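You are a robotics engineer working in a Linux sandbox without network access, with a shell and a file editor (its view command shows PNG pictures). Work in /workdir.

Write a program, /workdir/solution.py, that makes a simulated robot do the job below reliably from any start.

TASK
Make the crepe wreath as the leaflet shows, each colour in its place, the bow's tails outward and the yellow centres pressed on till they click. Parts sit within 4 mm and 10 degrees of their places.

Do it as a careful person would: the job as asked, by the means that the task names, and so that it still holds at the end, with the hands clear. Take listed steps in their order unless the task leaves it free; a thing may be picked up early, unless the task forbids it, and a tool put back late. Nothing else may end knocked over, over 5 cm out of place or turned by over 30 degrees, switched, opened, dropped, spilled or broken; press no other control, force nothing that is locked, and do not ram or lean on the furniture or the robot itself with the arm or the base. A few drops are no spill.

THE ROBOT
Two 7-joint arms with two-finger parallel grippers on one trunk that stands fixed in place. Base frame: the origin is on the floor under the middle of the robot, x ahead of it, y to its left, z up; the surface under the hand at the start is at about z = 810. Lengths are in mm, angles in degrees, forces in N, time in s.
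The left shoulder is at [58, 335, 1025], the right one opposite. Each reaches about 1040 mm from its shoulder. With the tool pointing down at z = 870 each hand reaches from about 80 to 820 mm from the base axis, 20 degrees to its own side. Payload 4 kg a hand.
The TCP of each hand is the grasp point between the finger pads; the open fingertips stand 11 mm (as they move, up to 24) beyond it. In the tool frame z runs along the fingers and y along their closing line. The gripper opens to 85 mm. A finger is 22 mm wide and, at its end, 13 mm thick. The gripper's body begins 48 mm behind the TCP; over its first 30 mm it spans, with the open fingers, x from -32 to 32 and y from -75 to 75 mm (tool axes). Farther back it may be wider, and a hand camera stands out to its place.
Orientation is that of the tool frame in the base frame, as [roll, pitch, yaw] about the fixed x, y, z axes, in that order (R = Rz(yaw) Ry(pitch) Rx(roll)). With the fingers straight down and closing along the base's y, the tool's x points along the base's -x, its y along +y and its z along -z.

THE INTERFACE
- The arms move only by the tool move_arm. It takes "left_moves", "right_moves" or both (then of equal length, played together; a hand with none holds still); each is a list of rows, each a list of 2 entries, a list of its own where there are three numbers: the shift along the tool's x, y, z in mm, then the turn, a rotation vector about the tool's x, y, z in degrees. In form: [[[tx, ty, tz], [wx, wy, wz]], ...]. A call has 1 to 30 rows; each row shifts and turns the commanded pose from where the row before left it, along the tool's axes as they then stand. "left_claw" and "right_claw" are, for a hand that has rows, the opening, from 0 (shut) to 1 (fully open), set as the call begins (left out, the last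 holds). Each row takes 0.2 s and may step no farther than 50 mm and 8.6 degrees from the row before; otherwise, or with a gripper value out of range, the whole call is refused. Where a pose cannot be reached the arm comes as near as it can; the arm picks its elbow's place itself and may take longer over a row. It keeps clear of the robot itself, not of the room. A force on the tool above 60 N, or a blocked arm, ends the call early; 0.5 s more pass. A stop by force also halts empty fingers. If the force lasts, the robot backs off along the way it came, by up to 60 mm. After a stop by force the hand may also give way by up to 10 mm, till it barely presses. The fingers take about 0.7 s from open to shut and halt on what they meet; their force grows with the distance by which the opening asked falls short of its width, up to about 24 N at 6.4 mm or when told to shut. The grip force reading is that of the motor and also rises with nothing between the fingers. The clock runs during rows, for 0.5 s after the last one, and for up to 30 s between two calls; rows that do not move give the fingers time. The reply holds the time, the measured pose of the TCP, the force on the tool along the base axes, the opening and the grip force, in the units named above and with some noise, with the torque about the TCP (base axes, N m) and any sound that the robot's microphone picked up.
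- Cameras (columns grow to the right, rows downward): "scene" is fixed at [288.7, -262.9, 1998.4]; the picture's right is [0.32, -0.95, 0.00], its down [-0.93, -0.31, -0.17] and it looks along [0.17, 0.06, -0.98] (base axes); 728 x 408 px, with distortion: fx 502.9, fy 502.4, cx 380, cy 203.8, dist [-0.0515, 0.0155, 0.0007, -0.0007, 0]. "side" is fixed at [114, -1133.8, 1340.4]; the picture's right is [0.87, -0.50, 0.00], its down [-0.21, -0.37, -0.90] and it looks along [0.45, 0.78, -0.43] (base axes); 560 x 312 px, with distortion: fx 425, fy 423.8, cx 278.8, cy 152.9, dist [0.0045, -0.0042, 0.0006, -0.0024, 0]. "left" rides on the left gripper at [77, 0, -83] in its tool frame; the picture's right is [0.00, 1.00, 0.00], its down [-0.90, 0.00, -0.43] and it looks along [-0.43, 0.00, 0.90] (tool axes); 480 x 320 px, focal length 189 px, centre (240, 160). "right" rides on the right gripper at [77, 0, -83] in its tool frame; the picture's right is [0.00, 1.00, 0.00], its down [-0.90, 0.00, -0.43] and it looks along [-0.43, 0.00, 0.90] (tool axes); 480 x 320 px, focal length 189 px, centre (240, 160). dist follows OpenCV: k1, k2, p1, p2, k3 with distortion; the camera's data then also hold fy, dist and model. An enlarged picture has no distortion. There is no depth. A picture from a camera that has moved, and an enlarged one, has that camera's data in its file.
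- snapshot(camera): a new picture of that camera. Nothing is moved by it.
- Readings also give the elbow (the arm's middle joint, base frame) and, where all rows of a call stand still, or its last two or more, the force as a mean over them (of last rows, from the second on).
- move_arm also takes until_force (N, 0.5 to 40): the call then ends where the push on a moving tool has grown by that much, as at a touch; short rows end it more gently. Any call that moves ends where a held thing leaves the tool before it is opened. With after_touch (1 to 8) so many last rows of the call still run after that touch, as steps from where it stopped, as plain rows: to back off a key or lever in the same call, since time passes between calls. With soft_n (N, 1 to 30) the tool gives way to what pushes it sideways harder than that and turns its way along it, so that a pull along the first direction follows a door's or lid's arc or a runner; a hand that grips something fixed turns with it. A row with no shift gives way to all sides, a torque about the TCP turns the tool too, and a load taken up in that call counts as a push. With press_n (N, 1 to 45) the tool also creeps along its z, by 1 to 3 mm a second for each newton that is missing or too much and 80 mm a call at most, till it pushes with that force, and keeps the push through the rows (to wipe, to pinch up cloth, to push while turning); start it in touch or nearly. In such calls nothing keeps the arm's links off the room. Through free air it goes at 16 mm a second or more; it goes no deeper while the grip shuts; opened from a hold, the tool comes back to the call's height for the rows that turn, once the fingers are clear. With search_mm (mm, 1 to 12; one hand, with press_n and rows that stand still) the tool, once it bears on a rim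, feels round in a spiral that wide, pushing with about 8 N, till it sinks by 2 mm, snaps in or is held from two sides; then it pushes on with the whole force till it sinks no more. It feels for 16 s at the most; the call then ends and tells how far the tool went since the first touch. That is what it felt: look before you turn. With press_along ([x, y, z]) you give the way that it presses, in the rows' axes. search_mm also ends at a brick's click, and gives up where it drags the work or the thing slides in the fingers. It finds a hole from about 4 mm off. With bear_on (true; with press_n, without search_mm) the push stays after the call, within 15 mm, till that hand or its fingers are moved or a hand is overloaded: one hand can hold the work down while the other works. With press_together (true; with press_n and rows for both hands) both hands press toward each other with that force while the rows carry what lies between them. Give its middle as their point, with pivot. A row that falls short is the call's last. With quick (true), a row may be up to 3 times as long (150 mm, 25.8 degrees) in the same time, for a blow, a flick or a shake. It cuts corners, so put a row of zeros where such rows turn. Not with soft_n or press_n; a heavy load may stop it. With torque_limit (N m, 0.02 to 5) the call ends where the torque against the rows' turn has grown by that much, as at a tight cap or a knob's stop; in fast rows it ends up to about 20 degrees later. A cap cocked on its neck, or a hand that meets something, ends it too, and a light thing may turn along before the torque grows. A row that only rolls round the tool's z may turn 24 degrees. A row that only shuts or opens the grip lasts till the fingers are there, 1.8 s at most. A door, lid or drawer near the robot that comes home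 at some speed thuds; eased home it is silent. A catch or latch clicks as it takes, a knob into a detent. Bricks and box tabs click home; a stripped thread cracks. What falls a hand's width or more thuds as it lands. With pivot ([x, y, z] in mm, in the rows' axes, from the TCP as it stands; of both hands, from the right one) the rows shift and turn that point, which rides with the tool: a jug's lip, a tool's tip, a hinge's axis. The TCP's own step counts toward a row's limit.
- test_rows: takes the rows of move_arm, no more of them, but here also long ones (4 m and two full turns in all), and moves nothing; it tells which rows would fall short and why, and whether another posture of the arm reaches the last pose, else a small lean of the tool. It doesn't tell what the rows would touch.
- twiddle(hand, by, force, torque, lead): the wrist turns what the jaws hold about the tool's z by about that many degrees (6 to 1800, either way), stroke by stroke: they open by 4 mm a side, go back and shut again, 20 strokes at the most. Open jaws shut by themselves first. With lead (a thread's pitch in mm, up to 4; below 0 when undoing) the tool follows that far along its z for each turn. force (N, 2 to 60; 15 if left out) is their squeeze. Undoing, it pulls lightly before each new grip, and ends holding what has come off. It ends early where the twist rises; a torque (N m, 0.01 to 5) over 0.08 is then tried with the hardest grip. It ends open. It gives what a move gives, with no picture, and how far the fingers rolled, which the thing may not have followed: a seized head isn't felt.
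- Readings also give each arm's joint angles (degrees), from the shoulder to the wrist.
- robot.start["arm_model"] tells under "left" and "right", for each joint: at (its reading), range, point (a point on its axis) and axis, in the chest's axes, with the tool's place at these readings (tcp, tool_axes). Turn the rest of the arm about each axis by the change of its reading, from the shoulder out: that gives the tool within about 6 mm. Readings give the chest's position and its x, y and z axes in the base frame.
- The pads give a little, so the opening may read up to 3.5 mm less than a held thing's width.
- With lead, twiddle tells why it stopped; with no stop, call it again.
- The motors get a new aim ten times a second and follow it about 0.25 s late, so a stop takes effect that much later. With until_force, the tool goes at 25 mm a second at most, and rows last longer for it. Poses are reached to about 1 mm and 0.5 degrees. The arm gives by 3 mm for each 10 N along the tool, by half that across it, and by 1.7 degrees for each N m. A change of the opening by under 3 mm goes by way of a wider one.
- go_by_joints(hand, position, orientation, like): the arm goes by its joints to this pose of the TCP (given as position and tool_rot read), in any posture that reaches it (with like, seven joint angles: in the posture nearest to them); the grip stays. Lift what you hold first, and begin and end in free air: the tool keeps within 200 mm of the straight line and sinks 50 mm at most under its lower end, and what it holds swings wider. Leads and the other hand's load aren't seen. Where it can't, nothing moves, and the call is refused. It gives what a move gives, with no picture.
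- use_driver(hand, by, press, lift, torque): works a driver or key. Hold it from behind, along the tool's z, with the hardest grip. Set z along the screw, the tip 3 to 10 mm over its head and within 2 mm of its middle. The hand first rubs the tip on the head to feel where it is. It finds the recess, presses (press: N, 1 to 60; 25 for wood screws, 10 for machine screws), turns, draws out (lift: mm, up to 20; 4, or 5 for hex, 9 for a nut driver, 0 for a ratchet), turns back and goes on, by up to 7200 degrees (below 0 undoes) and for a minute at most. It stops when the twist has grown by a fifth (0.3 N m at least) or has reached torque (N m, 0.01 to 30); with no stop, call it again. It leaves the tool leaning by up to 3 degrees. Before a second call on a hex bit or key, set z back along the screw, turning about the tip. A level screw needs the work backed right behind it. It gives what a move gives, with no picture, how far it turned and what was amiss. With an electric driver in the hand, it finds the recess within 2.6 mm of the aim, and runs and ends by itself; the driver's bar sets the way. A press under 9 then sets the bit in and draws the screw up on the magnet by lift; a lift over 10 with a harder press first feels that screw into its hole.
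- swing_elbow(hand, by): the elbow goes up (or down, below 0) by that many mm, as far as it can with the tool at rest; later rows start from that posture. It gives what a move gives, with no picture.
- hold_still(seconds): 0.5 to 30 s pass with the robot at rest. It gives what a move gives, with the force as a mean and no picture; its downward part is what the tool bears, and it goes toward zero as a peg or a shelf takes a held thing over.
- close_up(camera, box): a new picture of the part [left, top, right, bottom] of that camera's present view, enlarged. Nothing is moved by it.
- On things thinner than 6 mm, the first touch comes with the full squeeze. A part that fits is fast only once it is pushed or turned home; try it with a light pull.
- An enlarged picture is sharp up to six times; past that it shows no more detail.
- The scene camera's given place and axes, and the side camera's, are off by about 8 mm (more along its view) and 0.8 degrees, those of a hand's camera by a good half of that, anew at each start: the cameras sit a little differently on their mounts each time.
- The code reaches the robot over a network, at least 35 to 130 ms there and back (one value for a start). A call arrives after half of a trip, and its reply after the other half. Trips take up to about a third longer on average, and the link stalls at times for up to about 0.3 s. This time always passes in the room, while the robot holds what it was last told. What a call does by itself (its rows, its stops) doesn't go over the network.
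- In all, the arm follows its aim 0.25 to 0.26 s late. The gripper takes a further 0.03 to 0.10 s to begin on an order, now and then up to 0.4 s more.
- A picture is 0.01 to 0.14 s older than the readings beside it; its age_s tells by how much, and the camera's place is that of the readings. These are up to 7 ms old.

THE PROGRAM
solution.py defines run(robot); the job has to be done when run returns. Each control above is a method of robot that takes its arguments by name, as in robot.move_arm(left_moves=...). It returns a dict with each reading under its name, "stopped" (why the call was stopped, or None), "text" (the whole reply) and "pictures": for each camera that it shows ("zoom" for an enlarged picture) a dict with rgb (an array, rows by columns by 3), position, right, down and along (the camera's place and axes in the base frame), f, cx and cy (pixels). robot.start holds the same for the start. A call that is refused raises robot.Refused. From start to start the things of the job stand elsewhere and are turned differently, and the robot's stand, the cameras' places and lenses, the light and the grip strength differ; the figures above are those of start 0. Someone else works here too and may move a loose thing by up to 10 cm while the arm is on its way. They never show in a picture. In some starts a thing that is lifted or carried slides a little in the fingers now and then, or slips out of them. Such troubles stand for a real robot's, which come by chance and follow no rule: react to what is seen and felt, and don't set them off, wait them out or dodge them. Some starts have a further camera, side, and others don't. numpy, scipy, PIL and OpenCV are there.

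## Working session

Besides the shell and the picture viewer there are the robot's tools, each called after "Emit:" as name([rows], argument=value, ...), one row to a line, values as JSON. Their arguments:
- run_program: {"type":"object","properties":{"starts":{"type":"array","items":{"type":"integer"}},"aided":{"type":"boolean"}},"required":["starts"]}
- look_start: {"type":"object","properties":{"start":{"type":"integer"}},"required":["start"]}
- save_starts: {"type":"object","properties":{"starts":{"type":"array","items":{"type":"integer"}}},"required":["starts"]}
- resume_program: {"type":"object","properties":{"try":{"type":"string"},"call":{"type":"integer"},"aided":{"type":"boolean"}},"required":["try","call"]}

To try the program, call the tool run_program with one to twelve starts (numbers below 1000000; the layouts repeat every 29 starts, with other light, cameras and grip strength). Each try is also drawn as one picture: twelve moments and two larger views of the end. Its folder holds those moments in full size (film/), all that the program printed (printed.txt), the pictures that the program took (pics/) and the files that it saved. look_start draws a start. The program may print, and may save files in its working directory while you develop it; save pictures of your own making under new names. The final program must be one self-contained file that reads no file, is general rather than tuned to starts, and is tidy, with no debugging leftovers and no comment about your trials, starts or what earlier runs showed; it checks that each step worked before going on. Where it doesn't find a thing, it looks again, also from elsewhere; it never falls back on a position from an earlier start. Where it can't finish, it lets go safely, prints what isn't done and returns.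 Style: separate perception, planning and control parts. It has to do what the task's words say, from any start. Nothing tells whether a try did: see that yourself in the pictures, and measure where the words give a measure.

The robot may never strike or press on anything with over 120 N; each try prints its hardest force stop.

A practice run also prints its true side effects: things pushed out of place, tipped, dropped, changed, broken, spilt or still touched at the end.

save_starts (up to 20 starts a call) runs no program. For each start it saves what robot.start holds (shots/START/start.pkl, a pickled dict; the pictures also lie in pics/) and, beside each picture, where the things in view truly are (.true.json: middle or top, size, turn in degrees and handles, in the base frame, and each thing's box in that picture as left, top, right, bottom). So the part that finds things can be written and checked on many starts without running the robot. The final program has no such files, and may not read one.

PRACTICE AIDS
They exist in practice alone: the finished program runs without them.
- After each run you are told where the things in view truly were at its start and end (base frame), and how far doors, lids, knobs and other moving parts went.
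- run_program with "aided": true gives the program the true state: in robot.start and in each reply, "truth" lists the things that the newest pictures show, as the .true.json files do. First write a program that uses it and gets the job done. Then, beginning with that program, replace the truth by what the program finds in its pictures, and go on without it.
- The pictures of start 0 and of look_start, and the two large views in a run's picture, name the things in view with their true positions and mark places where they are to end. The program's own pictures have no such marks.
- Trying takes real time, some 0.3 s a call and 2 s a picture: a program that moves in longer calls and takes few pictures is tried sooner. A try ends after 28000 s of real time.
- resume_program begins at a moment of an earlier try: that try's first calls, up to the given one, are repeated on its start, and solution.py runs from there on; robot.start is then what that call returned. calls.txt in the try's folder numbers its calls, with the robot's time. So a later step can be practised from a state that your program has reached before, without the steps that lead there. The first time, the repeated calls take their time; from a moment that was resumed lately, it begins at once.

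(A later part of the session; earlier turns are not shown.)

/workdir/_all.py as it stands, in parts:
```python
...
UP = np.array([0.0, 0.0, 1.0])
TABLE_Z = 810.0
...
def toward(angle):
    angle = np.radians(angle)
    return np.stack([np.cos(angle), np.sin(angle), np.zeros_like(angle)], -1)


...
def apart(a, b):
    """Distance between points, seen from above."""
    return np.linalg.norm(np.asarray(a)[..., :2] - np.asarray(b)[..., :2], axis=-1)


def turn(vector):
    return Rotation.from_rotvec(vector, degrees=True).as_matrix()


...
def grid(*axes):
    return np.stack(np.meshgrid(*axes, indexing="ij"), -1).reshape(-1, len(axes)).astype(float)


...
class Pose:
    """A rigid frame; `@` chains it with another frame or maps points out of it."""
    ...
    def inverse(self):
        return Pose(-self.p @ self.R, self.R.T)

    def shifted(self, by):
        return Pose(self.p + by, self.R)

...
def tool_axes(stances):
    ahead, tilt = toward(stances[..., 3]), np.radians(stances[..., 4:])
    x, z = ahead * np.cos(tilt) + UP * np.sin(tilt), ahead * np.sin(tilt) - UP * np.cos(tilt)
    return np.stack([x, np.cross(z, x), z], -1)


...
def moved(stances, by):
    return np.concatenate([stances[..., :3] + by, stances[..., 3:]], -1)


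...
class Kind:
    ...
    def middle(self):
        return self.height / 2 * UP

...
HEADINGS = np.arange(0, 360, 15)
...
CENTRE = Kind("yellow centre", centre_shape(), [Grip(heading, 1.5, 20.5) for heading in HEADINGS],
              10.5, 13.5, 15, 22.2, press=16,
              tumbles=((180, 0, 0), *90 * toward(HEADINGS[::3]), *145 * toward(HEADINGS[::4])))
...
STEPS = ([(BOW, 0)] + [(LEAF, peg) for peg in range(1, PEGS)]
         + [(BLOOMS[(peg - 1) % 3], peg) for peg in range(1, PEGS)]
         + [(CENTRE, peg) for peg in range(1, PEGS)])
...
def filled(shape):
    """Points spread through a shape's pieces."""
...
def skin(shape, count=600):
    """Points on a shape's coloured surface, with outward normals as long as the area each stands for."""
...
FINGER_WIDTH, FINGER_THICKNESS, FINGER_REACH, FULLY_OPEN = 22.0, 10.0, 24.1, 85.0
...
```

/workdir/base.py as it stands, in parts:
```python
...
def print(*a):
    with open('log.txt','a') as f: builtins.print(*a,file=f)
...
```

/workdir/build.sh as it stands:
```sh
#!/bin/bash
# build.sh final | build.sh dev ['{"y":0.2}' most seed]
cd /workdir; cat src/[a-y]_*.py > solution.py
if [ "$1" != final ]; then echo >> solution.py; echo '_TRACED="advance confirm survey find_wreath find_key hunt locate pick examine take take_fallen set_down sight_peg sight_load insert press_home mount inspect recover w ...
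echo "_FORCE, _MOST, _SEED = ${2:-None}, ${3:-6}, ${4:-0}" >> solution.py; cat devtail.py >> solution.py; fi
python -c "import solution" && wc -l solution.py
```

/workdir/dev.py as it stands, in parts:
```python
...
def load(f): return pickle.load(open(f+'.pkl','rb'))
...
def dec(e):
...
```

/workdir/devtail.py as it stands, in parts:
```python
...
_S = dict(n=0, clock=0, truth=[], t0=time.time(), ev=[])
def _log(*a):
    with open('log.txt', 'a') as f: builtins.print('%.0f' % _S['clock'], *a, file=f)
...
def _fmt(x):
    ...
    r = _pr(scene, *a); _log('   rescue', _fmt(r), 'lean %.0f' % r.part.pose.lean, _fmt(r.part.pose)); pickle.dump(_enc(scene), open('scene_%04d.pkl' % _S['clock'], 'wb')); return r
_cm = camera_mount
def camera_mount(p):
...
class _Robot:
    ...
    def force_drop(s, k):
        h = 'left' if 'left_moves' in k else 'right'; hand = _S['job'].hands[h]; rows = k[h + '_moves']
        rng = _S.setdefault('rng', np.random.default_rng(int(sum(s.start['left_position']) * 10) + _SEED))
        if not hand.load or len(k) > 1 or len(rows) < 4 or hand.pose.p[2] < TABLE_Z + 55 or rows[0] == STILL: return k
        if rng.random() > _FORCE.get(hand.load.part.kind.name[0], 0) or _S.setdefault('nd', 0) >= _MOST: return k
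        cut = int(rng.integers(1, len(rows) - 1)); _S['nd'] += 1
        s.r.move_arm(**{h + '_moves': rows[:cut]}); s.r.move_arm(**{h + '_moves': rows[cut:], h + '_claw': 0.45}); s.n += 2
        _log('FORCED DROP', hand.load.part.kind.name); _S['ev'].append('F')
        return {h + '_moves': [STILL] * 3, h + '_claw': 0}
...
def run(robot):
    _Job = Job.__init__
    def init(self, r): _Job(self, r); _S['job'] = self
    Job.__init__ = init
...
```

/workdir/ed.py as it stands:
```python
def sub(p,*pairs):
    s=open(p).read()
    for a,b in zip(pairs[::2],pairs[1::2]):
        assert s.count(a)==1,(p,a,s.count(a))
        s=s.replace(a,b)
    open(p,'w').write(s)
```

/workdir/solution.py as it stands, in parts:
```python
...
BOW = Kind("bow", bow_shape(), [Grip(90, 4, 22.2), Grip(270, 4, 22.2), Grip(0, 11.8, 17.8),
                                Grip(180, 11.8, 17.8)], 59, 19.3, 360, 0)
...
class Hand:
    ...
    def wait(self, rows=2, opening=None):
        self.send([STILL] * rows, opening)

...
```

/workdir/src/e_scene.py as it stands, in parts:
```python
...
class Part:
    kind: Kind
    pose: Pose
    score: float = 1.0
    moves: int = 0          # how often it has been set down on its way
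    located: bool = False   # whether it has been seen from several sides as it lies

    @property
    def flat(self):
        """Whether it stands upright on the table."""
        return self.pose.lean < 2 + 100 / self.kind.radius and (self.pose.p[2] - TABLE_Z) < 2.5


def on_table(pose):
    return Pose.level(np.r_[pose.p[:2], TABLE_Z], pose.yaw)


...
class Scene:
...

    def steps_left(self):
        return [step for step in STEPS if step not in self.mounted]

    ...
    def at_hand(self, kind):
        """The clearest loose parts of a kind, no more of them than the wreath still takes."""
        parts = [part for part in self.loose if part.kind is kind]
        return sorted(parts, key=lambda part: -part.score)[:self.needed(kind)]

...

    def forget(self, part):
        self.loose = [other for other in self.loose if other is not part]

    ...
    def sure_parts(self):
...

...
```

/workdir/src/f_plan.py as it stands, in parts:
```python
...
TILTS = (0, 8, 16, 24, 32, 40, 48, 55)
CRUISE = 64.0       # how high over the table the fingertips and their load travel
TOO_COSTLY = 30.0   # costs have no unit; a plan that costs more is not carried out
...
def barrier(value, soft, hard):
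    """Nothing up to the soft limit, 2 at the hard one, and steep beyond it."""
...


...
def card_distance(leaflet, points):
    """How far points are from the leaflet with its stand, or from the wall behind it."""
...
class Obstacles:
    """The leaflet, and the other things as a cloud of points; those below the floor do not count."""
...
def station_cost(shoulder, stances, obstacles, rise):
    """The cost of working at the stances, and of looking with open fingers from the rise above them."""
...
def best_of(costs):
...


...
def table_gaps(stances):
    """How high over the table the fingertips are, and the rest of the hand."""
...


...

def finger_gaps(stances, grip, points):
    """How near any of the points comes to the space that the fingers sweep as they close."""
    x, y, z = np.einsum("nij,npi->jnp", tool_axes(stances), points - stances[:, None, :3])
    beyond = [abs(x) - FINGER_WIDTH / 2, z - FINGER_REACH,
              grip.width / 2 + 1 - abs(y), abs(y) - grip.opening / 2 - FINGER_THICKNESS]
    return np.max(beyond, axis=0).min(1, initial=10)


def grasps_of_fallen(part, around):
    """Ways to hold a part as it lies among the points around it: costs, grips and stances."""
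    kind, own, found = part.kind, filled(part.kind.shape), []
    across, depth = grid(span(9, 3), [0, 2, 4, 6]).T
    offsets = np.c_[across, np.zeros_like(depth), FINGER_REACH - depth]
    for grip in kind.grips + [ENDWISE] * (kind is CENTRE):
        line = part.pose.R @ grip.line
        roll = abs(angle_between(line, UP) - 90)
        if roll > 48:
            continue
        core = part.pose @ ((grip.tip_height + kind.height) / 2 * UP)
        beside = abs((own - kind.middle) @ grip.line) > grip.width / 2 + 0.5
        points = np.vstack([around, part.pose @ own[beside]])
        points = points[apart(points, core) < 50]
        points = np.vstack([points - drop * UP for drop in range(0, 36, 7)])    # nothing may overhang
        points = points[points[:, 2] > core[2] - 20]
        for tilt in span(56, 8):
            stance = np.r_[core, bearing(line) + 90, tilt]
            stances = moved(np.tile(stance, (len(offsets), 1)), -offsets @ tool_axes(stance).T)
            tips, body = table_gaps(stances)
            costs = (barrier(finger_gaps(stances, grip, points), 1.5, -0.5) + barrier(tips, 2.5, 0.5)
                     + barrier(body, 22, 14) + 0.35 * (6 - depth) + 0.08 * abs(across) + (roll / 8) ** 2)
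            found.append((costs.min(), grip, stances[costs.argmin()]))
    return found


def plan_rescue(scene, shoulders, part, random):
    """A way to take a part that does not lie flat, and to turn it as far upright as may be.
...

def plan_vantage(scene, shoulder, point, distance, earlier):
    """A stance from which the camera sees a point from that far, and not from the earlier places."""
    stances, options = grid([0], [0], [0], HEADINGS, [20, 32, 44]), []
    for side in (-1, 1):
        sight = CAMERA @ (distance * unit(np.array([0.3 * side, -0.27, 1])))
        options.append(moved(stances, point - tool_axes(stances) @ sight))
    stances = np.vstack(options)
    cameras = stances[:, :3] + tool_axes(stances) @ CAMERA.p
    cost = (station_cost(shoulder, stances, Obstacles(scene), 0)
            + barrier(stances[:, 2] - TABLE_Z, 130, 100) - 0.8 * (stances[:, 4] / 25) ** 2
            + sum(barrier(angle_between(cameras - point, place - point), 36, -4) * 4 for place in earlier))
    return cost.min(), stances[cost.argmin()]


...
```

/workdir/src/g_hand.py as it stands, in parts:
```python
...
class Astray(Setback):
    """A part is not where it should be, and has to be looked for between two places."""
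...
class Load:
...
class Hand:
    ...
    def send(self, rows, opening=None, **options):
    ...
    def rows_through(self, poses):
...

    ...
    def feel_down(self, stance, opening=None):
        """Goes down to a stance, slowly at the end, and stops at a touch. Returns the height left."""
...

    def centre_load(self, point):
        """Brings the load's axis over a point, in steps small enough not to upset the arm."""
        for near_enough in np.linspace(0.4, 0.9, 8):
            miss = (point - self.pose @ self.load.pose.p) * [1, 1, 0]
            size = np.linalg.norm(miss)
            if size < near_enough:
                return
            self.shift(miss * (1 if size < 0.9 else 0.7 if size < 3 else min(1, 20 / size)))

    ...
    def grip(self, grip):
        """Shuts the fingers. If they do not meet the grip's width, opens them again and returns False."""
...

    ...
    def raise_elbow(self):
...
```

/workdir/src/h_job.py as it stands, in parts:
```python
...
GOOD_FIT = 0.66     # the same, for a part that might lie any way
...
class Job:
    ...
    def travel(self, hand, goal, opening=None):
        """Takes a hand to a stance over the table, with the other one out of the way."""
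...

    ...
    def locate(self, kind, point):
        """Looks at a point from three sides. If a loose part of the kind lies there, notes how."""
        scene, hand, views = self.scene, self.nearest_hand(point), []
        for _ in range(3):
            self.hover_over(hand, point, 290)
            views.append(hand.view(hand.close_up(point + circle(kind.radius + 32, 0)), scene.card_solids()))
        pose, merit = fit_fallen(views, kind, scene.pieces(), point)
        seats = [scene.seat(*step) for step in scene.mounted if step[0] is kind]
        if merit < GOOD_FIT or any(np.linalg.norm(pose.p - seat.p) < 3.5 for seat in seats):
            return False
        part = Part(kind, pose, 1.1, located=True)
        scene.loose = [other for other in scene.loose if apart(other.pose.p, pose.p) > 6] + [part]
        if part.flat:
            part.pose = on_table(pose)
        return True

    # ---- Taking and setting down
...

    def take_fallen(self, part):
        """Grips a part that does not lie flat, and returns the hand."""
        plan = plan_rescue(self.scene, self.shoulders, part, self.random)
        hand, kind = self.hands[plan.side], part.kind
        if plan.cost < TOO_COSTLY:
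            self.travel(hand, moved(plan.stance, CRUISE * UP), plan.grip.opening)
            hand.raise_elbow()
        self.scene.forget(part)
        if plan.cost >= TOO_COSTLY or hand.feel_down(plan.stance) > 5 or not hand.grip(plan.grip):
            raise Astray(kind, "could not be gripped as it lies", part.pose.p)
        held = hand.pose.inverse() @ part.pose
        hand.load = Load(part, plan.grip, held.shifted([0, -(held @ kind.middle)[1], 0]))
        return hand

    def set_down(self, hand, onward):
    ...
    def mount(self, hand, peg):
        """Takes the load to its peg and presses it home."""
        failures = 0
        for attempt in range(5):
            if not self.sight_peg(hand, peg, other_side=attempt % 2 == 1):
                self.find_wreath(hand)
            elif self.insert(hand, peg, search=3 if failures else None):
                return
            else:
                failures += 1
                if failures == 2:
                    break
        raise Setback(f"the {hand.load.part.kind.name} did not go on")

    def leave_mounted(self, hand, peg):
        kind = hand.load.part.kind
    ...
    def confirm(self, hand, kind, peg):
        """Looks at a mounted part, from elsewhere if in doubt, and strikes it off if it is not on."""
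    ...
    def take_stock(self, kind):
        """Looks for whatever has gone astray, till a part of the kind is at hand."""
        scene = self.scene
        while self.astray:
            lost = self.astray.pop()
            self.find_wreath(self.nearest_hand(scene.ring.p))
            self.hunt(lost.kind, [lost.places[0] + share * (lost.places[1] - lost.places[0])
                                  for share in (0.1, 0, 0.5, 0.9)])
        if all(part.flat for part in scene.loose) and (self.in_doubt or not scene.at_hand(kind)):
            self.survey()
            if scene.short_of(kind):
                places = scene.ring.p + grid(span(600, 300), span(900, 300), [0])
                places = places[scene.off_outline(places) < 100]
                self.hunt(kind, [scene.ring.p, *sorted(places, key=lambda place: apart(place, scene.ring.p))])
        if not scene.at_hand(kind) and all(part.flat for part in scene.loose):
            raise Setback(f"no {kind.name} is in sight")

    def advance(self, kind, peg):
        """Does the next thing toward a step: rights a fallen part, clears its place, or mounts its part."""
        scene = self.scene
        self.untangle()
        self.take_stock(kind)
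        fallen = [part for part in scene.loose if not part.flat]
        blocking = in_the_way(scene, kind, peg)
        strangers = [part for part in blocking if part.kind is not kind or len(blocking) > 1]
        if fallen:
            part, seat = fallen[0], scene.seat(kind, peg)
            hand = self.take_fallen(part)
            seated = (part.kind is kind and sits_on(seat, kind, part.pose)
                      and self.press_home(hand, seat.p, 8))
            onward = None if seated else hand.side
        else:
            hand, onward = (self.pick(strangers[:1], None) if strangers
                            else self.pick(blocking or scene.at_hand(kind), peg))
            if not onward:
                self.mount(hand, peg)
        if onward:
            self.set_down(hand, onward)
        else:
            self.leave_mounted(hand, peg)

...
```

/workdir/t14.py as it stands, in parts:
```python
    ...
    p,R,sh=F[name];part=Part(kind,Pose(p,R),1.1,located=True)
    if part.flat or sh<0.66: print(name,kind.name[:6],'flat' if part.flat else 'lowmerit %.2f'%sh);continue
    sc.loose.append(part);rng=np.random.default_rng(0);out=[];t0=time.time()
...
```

```bash
cd /workdir; python - <<'E'
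from ed import sub
sub('src/f_plan.py','''def finger_gaps(stances, grip, points):
    """How near any of the points comes to the space that the fingers sweep as they close."""
    x, y, z = np.einsum("nij,npi->jnp", tool_axes(stances), points - stances[:, None, :3])
    beyond = [abs(x) - FINGER_WIDTH / 2, z - FINGER_REACH,
              grip.width / 2 + 1 - abs(y), abs(y) - grip.opening / 2 - FINGER_THICKNESS]
    return np.max(beyond, axis=0).min(1, initial=10)
''','''def undergrowth(points, middle):
    """The points around a middle, with the space under them, which a hand from above cannot reach."""
    points = points[apart(points, middle) < 50]
    points = np.vstack([points - drop * UP for drop in range(0, 36, 7)])
    return points[points[:, 2] > middle[2] - 20]


def finger_gaps(stances, narrowest, widest, points):
    """How near any of the points comes to the space that the fingers sweep between two openings."""
    x, y, z = np.einsum("nij,npi->jnp", tool_axes(stances), points - stances[:, None, :3])
    beyond = [abs(x) - FINGER_WIDTH / 2, z - FINGER_REACH,
              narrowest / 2 - abs(y), abs(y) - widest / 2 - FINGER_THICKNESS]
    return np.max(beyond, axis=0).min(1, initial=10)
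''','''        points = np.vstack([around, part.pose @ own[beside]])
        points = points[apart(points, core) < 50]
        points = np.vstack([points - drop * UP for drop in range(0, 36, 7)])    # nothing may overhang
        points = points[points[:, 2] > core[2] - 20]
''','''        points = undergrowth(np.vstack([around, part.pose @ own[beside]]), core)
''','''            tips, body = table_gaps(stances)
            costs = (barrier(finger_gaps(stances, grip, points), 1.5, -0.5) + barrier(tips, 2.5, 0.5)
                     + barrier(body, 22, 14) + 0.35 * (6 - depth) + 0.08 * abs(across) + (roll / 8) ** 2)
''','''            (tips, body), gaps = table_gaps(stances), finger_gaps(stances, grip.width + 2, grip.opening, points)
            costs = (barrier(gaps, 1.5, -0.5) + barrier(tips, 2.5, 0.5) + barrier(body, 22, 14)
                     + 0.35 * (6 - depth) + 0.08 * abs(across) + (roll / 8) ** 2)
''','''def plan_vantage(''','''def hemmed_in(scene, part):
    """Whether a centre has rolled so close to something that it cannot be taken in the usual way."""
    return part.kind is CENTRE and Obstacles(scene, part).room(part.pose @ CENTRE.middle) < 24


def overhung(scene, part):
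    """Whether a centre has rolled under something."""
    own, around = part.pose @ filled(part.kind.shape), Obstacles(scene, part).tree.data
    around = around[(around[:, 2] > own[:, 2].max() - 1) & (apart(around, part.pose.p) < 20)]
    return part.kind is CENTRE and apart(around[:, None], own).min(initial=10) < 2


def way_out(scene, part):
    """The shift along the table that takes a part toward open space."""
    steps = toward(HEADINGS)[:, None] * np.arange(4, 25, 4)[:, None]
    room = Obstacles(scene, part).room(part.pose @ part.kind.middle + steps)
    return steps[np.sqrt(room.clip(min=0)).sum(1).argmax(), -1]


def plan_drag(scene, shoulders, part, way, random):
    """A way to set the shut fingertips on top of a part and to draw it along: cost, arm and stance."""
    own, obstacles = part.pose @ filled(part.kind.shape), Obstacles(scene, part)
    top = own[own[:, 2] > own[:, 2].max() - 1].mean(0)
    options = grid([0], [0], [0], HEADINGS, TILTS[:5], [-9, -5], [-5, 0, 5])
    stances, touch = options[:, :5], np.c_[options[:, 5:], np.full(len(options), FINGER_REACH)]
    stances = moved(stances, top - np.einsum("nij,nj->ni", tool_axes(stances), touch))
    points = undergrowth(obstacles.tree.data, top + way / 2)
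    gaps = np.min([finger_gaps(moved(stances, share * way), 0, 0, points) for share in (0, 0.5, 1)], axis=0)
    costs = (barrier(gaps, 3, -1) + abs(touch[:, 1]) / 5 + touch[:, :2].sum(1) * 0
             + random.uniform(0, 1.2, len(stances)))
    above, sides = Obstacles(scene, part, floor=min(top[2] + 12, TABLE_Z + 40)), list(shoulders)
    costs = costs + [station_cost(shoulders[side], stances, above, CRUISE) for side in sides]
    arm, best = best_of(costs)
    return costs[arm, best], sides[arm], stances[best]


def plan_vantage(''')
sub('src/f_plan.py','''    costs = (barrier(gaps, 3, -1) + abs(touch[:, 1]) / 5 + touch[:, :2].sum(1) * 0
             + random.uniform(0, 1.2, len(stances)))
''','''    costs = barrier(gaps, 3, -1) + apart(touch, UP) / 5 + random.uniform(0, 1.2, len(stances))
''')
sub('src/g_hand.py','''    def centre_load(''','''    def slide(self, way):
        """Goes slowly along the table, and stops if something resists."""
        self.send(self.rows_through([self.aim.shifted(way * share) for share in np.linspace(0.125, 1, 8)]),
                  until_force=6)

    def centre_load(''')
sub('src/e_scene.py','''    located: bool = False   # whether it has been seen from several sides as it lies
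''','''    located: bool = False   # whether it has been seen from several sides as it lies
    awkward: bool = False   # whether it leans, or lies on or against something
''')
sub('src/h_job.py','''        seats = [scene.seat(*step) for step in scene.mounted if step[0] is kind]
        if merit < GOOD_FIT or any(np.linalg.norm(pose.p - seat.p) < 3.5 for seat in seats):
            return False
        part = Part(kind, pose, 1.1, located=True)
        scene.loose = [other for other in scene.loose if apart(other.pose.p, pose.p) > 6] + [part]
        if part.flat:
            part.pose = on_table(pose)
        return True
''','''        others = ([scene.seat(*step) for step in scene.mounted]
                  + [other.pose for other in scene.sure_parts() if other.kind is not kind])
        if merit < GOOD_FIT or any(np.linalg.norm(pose.p - other.p) < 3.5 for other in others):
            return False
        flat = stands_flat(kind, pose)
        part = Part(kind, on_table(pose) if flat else pose, 1.1, located=True)
        scene.loose = [other for other in scene.loose
                       if other.kind is not kind or apart(other.pose.p, pose.p) > 6] + [part]
        part.awkward = not flat or hemmed_in(scene, part)
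        return True
''','''        """Grips a part that does not lie flat, and returns the hand."""
        plan = plan_rescue(self.scene, self.shoulders, part, self.random)
        hand, kind = self.hands[plan.side], part.kind
        if plan.cost < TOO_COSTLY:
            self.travel(hand, moved(plan.stance, CRUISE * UP), plan.grip.opening)
            hand.raise_elbow()
        self.scene.forget(part)
        if plan.cost >= TOO_COSTLY or hand.feel_down(plan.stance) > 5 or not hand.grip(plan.grip):
            raise Astray(kind, "could not be gripped as it lies", part.pose.p)
        held = hand.pose.inverse() @ part.pose
        hand.load = Load(part, plan.grip, held.shifted([0, -(held @ kind.middle)[1], 0]))
        return hand
''','''        """Grips a part that lies awkwardly, and returns the hand."""
        scene, kind = self.scene, part.kind
        plan = plan_rescue(scene, self.shoulders, part, self.random)
        if plan.cost >= TOO_COSTLY:
            self.drag_out(part)
            raise Astray(kind, "left no room for the fingers", part.pose.p)
        hand = self.hands[plan.side]
        self.travel(hand, moved(plan.stance, CRUISE * UP), plan.grip.opening)
        hand.raise_elbow()
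        scene.forget(part)
        if hand.feel_down(plan.stance) > 5 or not hand.grip(plan.grip):
            raise Astray(kind, "could not be gripped as it lies", part.pose.p)
        held = hand.pose.inverse() @ part.pose
        hand.load = Load(part, plan.grip, held.shifted([0, -(held @ kind.middle)[1], 0]))
        if overhung(scene, part):
            hand.slide(way_out(scene, part))
        return hand

    def drag_out(self, part):
        """Draws a part toward open space under the shut fingertips, if they can get at it."""
        way = way_out(self.scene, part)
        cost, side, stance = plan_drag(self.scene, self.shoulders, part, way, self.random)
        if cost < TOO_COSTLY:
            hand = self.hands[side]
            self.travel(hand, moved(stance, CRUISE * UP), opening=1)
            if hand.feel_down(moved(stance, -3 * UP)) < 7:
                hand.slide(way)
        self.scene.forget(part)
''','''        if all(part.flat for part in scene.loose) and (self.in_doubt or not scene.at_hand(kind)):''',
'''        if not scene.fallen() and (self.in_doubt or not scene.at_hand(kind)):''',
'''        if not scene.at_hand(kind) and all(part.flat for part in scene.loose):''','''        if not scene.fallen() and not scene.at_hand(kind):''',
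'''        fallen = [part for part in scene.loose if not part.flat]
''','','''        if fallen:
            part, seat = fallen[0], scene.seat(kind, peg)''','''        if scene.fallen():
            part, seat = scene.fallen()[0], scene.seat(kind, peg)''')
sub('src/e_scene.py','''
    @property
    def flat(self):
        """Whether it stands upright on the table."""
        return self.pose.lean < 2 + 100 / self.kind.radius and (self.pose.p[2] - TABLE_Z) < 2.5
''','''

def stands_flat(kind, pose):
    return pose.lean < 2 + 100 / kind.radius and pose.p[2] < TABLE_Z + 2.5
''','''    def forget(self, part):''','''    def fallen(self):
        return [part for part in self.loose if part.awkward]

    def forget(self, part):''')
sub('devtail.py',"_cm = camera_mount","""_pd = plan_drag
def plan_drag(scene, sh, part, way, r):
    r = _pd(scene, sh, part, way, r); _log('   drag', _fmt(r), way); return r
_cm = camera_mount""","_Job(self, r); _S['job'] = self","_Job(self, r); _S['job'] = self; self.scene.mounted = {step: 0.0 for step in STEPS[:_PRESET]}",
"or _S.setdefault('nd', 0) >= _MOST: return k","or _S.setdefault('nd', 0) >= _MOST: return k\n        at = ('at', len(_S['job'].scene.mounted)); _S[at] = _S.get(at, 0) + 1\n        if _S[at] > 2: return k")
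sub('build.sh','_FORCE, _MOST, _SEED = ${2:-None}, ${3:-6}, ${4:-0}','_FORCE, _MOST, _SEED, _PRESET = ${2:-None}, ${3:-6}, ${4:-0}, ${5:-0}','take_fallen','take_fallen drag_out')
sub('t14.py','if part.flat or','if stands_flat(kind,part.pose) or',"'flat' if part.flat","'flat' if stands_flat(kind,part.pose)")
E
grep -n "\.flat" src/*.py
cat > t16.py <<'E'
from dev import *
import time
SH={'left':np.array([58,335,1025.]),'right':np.array([58,-335,1025.])}
sc=dec(pickle.load(open('runs/016_start7/scene_0894.pkl','rb')));part=[p for p in sc.loose if p.score>1.05][0]
t=time.time();way=way_out(sc,part);print(part.pose.p,way,overhung(sc,part),hemmed_in(sc,part),plan_drag(sc,SH,part,way,np.random.default_rng(0)),time.time()-t)
# how many places on the table around the finished wreath allow a rescue?
rng=np.random.default_rng(1);sc.loose=[];ob=Obstacles(sc);res=Counter();n=0
while n<int(sys.argv[1]):
    r=np.sqrt(rng.uniform(0,1))*175;at=sc.ring@(r*toward(rng.uniform(0,360)))
    if 69<r<131 or card_distance(sc.leaflet,at)<12: continue
    mode=rng.choice(['up','side','flip']);R=turn(rng.uniform(0,360)*UP)@turn([dict(up=0,side=90,flip=180)[mode],0,0]);p=Pose(at,R);p=p.shifted((810-(p@filled(CENTRE.shape))[:,2].min())*UP);p=p.shifted((at-p@CENTRE.middle)*[1,1,0])
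    if ob.tree.query(p@skin(CENTRE.shape)[0])[0].min()<(1.2 if mode=='side' else 0.3): continue
    n+=1;part=Part(CENTRE,p,1.1);sc.loose=[part];P=plan_rescue(sc,SH,part,rng);o=overhung(sc,part)
    d=plan_drag(sc,SH,part,way_out(sc,part),rng)[0] if P.cost>=30 else 0
    res['in' if r<80 else 'out',mode,'grip' if P.cost<30 else 'drag' if d<30 else 'NONE','o' if o else '']+=1
for k in sorted(res): print(*k,res[k])
E
python t16.py 100; grep -n "870\.\|86[89]\.\|87[12]\." runs/016_start7/calls.txt | cut -c1-100 | head
```

```text
Still running in the background as job /tmp/bash_jobs.1000/38f70d2a65d6 (pid 3461).
```

```bash
cat /tmp/bash_jobs.1000/38f70d2a65d6/std*; cd /workdir; grep -n -B2 -A2 'advance' runs/016_start7/log.txt | awk '$1 ~ /[-:]87[0-9]$/' | cut -c1-150; tail -c 300 runs/016_start7/calls.txt
```

```text
[ 617.69 -315.69  819.37] [-12.    20.78   0.  ] True True (np.float64(1.8078717926118495), 'right', array([ 621.23, -315.79,  853.56,   60.  ,    0.  ])) 1.8315722942352295
in flip drag o 2
in flip grip  4
in flip grip o 3
in side drag  1
in up NONE o 1
in up drag o 2
in up grip  5
in up grip o 2
out flip NONE o 1
out flip drag  1
out flip drag o 2
out flip grip  14
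out flip grip o 5
out side grip  29
out up NONE o 1
out up drag o 1
out up grip  20
out up grip o 6
485:485 868.2 s move_arm
486:486 869.8 s move_arm
487:487 870.8 s move_arm
488:488 871.8 s move_arm
951-871       #487 move l 2  [ 289.5  499.2 1138.4   14.9   -0.2] F [1.2, 0.4, -0.1] w 84.8 j [ 53 -20  63  94  18  94  -4] 
952-872       #488 move r 2  [ 670.5 -294.5  900.4    5.6    7.9] F [0.1, 0.4, -0.3] w 31.9 j [ 16  43  25  72 -21  60  17] 
953:872 > advance (yellow centre 5) 
954-872 > find_wreath (right) 
955-875       #489 move r 10  [ 430.2 -186.  1001.3    0.3   32. ] F [-1.0, -0.1, -0.2] w 31.9 j [ 79  -2  44 127  37  33 -62] 
.2 s move_arm
617 1396.5 s move_arm
618 1396.6 s snapshot
619 1405.2 s close_up
620 1409.8 s move_arm
621 1409.9 s snapshot
622 1414.2 s move_arm
623 1414.3 s close_up
624 1416.7 s move_arm
625 1416.8 s close_up
626 1419.3 s move_arm
627 1419.4 s close_up
628 1450.5 s move_arm
629 1453.3 s move_arm
```

```bash
cd /workdir; ./build.sh dev '{"y":0.35}' 4 1 17
```

```text
2167 solution.py
```

Emit:
resume_program(try="016_start7", call=488)

```text
start 7: the program ran to its end; ended at 2360 s after 510 calls; force stops 0; side effects: none; picture: runs/017_start7/film.png
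truly, at the start (base frame, mm): wreath ring middle [571.0, -280.0, 832.0], turned -176.0 degrees; leaf pair middle [360.0, -405.0, 814.0], turned 171.0 degrees; pink crepe bloom middle [414.0, -80.0, 816.0], turned -107.0 degrees; leaf pair middle [237.0, -633.0, 814.0], turned -2.0 degrees; white crepe bloom middle [499.0, 271.0, 816.0], turned -73.0 degrees; leaf pair middle [519.0, -497.0, 814.0], turned -74.0 degrees; orange crepe bloom middle [619.0, 257.0, 816.0], turned 168.0 degrees; leaf pair middle [353.0, -550.0, 814.0], turned 23.0 degrees; pink crepe bloom middle [497.0, 160.0, 816.0], turned -106.0 degrees; leaf pair middle [627.0, -510.0, 814.0], turned 175.0 degrees; white crepe bloom middle [540.0, -49.0, 816.0], turned -36.0 degrees; leaf pair middle [406.0, -698.0, 814.0], turned 25.0 degrees; orange crepe bloom middle [354.0, -249.0, 816.0], turned 174.0 degrees; crepe bow middle [765.0, -544.0, 820.0], turned -161.0 degrees; small flower centre middle [534.0, 59.0, 817.0], turned 155.0 degrees; small flower centre middle [677.0, 56.0, 817.0], turned 63.0 degrees
truly, at the end (base frame, mm): wreath ring middle [572.0, -279.0, 832.0], turned -176.0 degrees; leaf pair middle [476.0, -308.0, 828.0], turned -164.0 degrees; pink crepe bloom middle [621.0, -366.0, 839.0], turned -131.0 degrees; leaf pair middle [671.0, -295.0, 828.0], turned -10.0 degrees; white crepe bloom middle [671.0, -294.0, 839.0], turned -133.0 degrees; leaf pair middle [621.0, -366.0, 828.0], turned -61.0 degrees; orange crepe bloom middle [653.0, -142.0, 816.0], turned 91.0 degrees; leaf pair middle [645.0, -212.0, 828.0], turned 43.0 degrees; pink crepe bloom middle [489.0, -222.0, 839.0], turned -133.0 degrees; leaf pair middle [489.0, -222.0, 828.0], turned 144.0 degrees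; white crepe bloom middle [476.0, -308.0, 839.0], turned -84.0 degrees; leaf pair middle [535.0, -372.0, 828.0], turned 68.0 degrees; orange crepe bloom middle [534.0, -372.0, 839.0], turned 139.0 degrees; crepe bow middle [563.0, -160.0, 834.0], turned 94.0 degrees; small flower centre middle [476.0, -308.0, 853.0], turned 111.0 degrees; small flower centre middle [595.0, -76.0, 817.0], turned 88.0 degrees
Gave up: the yellow centre did not go on. Not done: yellow centre on peg 6
dev: mounted 18 real 2596 cpu 969 1088:sight_peg; 1102:sight_peg; 1117:sight_peg; F; 1124:the yellow centre slipped; F; 1184:the yellow centre slipped; 1280:sight_peg; 1291:sight_peg; 1307:sight_peg; 1321:sight_peg; 1335:sight_peg; 1339:the yellow centre did not go on; 1480:sight_peg; 1494:sight_peg; 1510:sight_peg; 1524:sight_peg; 1539:sight_peg; 1542:the yellow centre did not go on; 1582:sight_peg; 1595:sight_peg; 1609:sight_peg; 1625:sight_peg; 1638:sight_peg; 1642:the yellow centre did not go on; 1680:sight_peg; 1695:sight_peg; 1709:sight_peg; 1723:sight_peg; 1738:sight_peg; 1741:the yellow centre did not go on; 1881:sight_peg; 1897:sight_peg; 1911:sight_peg; 1925:sight_peg; 1941:sight_peg; 1944:the yellow centre did not go on; 1982:sight_peg; 1996:sight_peg; 2011:sight_peg; 2024:sight_peg; 2038:sight_peg; 2042:the yellow centre did not go on; 2080:sight_peg; 2093:sight_peg; 2107:sight_peg; 2122:sight_peg; 2136:sight
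```

```bash
cd /workdir; grep -v '#' runs/017_start7/log.txt | grep -E '> (advance|locate|take_fallen|drag|set_down|pick|confirm|survey)|fit_fallen|rescue|drag|SETB|FORCED|plan ' | cut -c1-190 | head -60
```

```text
0 > advance (yellow centre 5) 
0 > survey () 
975 > locate (yellow centre [ 666.1 -304.4  825. ]) 
987    v007 fit_fallen ([ 656.7 -309.8  838.9] r[-3.2  4.4 -1.8] 0.89)
987 > take_fallen (yel[ 656 -309]:1.10) 
987    rescue c1.2 right yel[ 656 -309]:1.10 g45 [ 655.3 -311.3  866.3   43.2    8. ] right lean 5 [ 656.7 -309.8  838.9] r[-3.2  4.4 -1.8]
1022 > set_down (right right) 
1033 > advance (yellow centre 5) 
1033 > pick ((yel[594 -75]:1.00 yel[677  56]:0.89) 5) 
1033    plan c0.2 right yel[594 -75]:1.00 g45 [594.7 -75.9 835.6  30.3   0. ] None
1035    plan c0.2 right yel[594 -76]:1.00 g30 [594.6 -76.  835.6  30.    0. ] None
1068 > confirm (right yellow centre 5) 
1068 > advance (yellow centre 6) 
1068 > pick ((yel[677  56]:0.89) 6) 
1068    plan c1.0 right yel[677  56]:0.89 g30 [677.9  56.4 837.7  30.   16. ] None
1072    plan c1.0 right yel[677  56]:1.00 g30 [677.3  56.3 837.7  30.   16. ] None
1117 FORCED DROP yellow centre
1124 SETBACK find_wreath the yellow centre slipped
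1126 > advance (yellow centre 6) 
1136 > locate (yellow centre [ 476.4 -368.5  825. ]) 
1147    v034 fit_fallen ([ 474.6 -372.9  810. ] r[  2.1  -1.5 -18.1] 0.94)
1147 > take_fallen (yel[ 474 -372]:1.10) 
1147    rescue c1.3 right yel[ 474 -372]:1.10 g60 [ 472.5 -374.8  837.4   41.8    8. ] right lean 0 [ 474.6 -372.9  810. ] y-18.2
1175 > set_down (right right) 
1177 FORCED DROP yellow centre
1184 SETBACK set_down the yellow centre slipped
1186 > advance (yellow centre 6) 
1210 > locate (yellow centre [ 526.2 -259.4  825. ]) 
1221    v038 fit_fallen ([ 525.4 -250.   826.9] r[2.5 1.8 7.9] 0.91)
1221 > take_fallen (yel[ 525 -250]:1.10) 
1221    rescue c1.0 right yel[ 525 -250]:1.10 g300 [ 525.6 -250.3  852.5  -52.1    0. ] right lean 3 [ 525.4 -250.   826.9] r[2.5 1.8 7.9]
1253 > set_down (right right) 
1265 > advance (yellow centre 6) 
1265 > pick ((yel[595 -75]:1.00) 6) 
1265    plan c0.2 right yel[595 -75]:1.00 g300 [595.6 -75.  835.6 389.8   0. ] None
1266    plan c0.2 right yel[595 -75]:1.00 g30 [595.7 -75.1 835.6  30.    0. ] None
1339 SETBACK mount the yellow centre did not go on
1349 > set_down (right right) 
1360 > advance (yellow centre 6) 
1360 > survey () 
1423 > pick ((yel[596 -73]:0.93) 6) 
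1423    plan c0.2 right yel[596 -73]:0.93 g30 [596.3 -74.  835.6  30.    0. ] None
1464    plan c0.2 right yel[595 -74]:1.00 g30 [595.1 -74.5 835.6  30.    0. ] None
1542 SETBACK mount the yellow centre did not go on
1553 > set_down (right right) 
1564 > advance (yellow centre 6) 
1564 > pick ((yel[594 -74]:1.00) 6) 
1564    plan c0.2 right yel[594 -74]:1.00 g30 [594.5 -75.  835.6  29.8   0. ] None
1566    plan c0.2 right yel[594 -74]:1.00 g30 [594.6 -74.9 835.6  30.    0. ] None
1642 SETBACK mount the yellow centre did not go on
1652 > set_down (right right) 
1662 > advance (yellow centre 6) 
1662 > pick ((yel[594 -75]:1.00) 6) 
1662    plan c0.2 right yel[594 -75]:1.00 g30 [595.  -75.  835.6  30.3   0. ] None
1664    plan c0.2 right yel[595 -75]:1.00 g30 [595.1 -75.  835.6  30.    0. ] None
1741 SETBACK mount the yellow centre did not go on
1751 > set_down (right right) 
1761 > advance (yellow centre 6) 
1761 > survey () 
1823 > pick ((yel[594 -74]:0.94) 6) 
```

View /workdir/runs/017_start7/film.png

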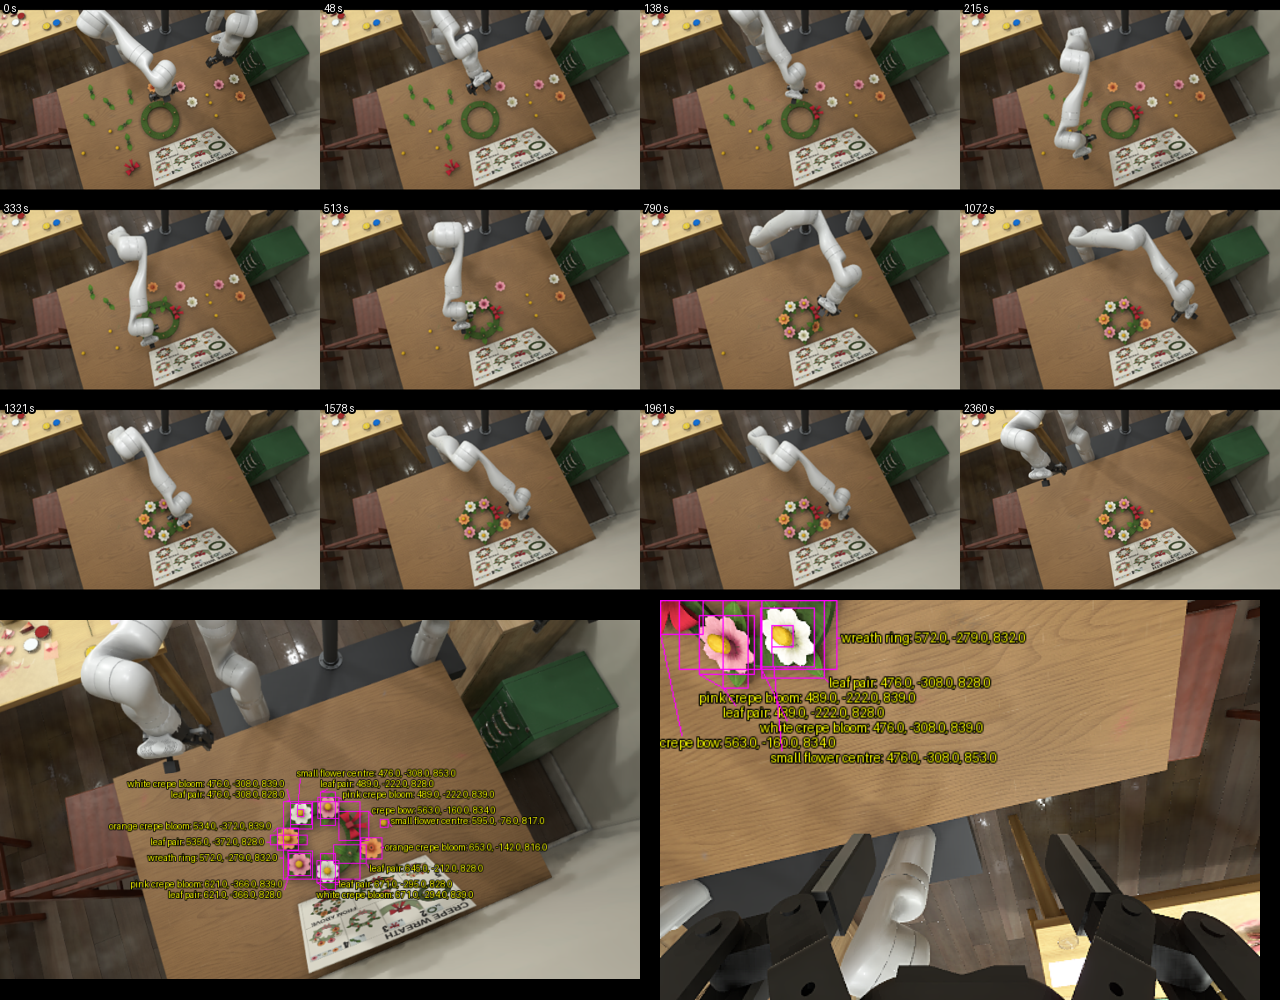

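```bash
cd /workdir; python - <<'E'
from ed import sub
sub('src/h_job.py','''                if failures == 2:
                    break
        raise''','''                if failures == 2:
                    break
        for kind in self.scene.on_peg(peg)[-1:]:
            self.confirm(hand, kind, peg)
        raise''')
sub('src/e_scene.py','''    def steps_left(self):''','''    def on_peg(self, peg):
        return [kind for kind, on in self.mounted if on == peg]

    def steps_left(self):''')
open('holetail.py','w').write('''
_mount = Job.mount
def _m(self, hand, peg):
    rng = _S.setdefault('rng2', np.random.default_rng(int(hand.pose.p[0] * 100))); kind = hand.load.part.kind
    at = ('hole', kind.name, peg); _S[at] = _S.get(at, 0) + 1
    if _S[at] <= _AIMED.get(kind.name[0], 0) and (kind is CENTRE or kind is BOW or peg % 3 == 1):
        r = rng.uniform(52, 72) if rng.random() < 0.7 else rng.uniform(128, 140)
        if kind is not CENTRE: r = rng.uniform(50, 130)
        point = self.scene.ring @ (r * toward((rng.integers(7) + 0.5) * 360 / 7 + rng.uniform(-14, 14)))
        tilt = np.clip(hand.stance[4] + rng.choice([0, 45, 55]), 0, 55)
        c = grid([0], [0], [0], HEADINGS, [tilt]); c = moved(c, np.r_[point[:2], TABLE_Z + 68] - tool_axes(c) @ hand.load.pose.p)
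        cost = station_cost(hand.shoulder, c, Obstacles(self.scene), 0)
        if cost.min() < 15:
            self.travel(hand, c[cost.argmin()]); load, hand.load = hand.load, None
            hand.wait(3, 40); hand.load = load; _log('FORCED DROP aimed', point); _S['ev'].append('A'); hand.wait(4, 0)
    return _mount(self, hand, peg)
Job.mount = _m
''')
E
./build.sh dev; echo '_AIMED={"y":1,"b":2}' >> solution.py; cat holetail.py >> solution.py; python -c "import solution"
```

```text
2172 solution.py
```

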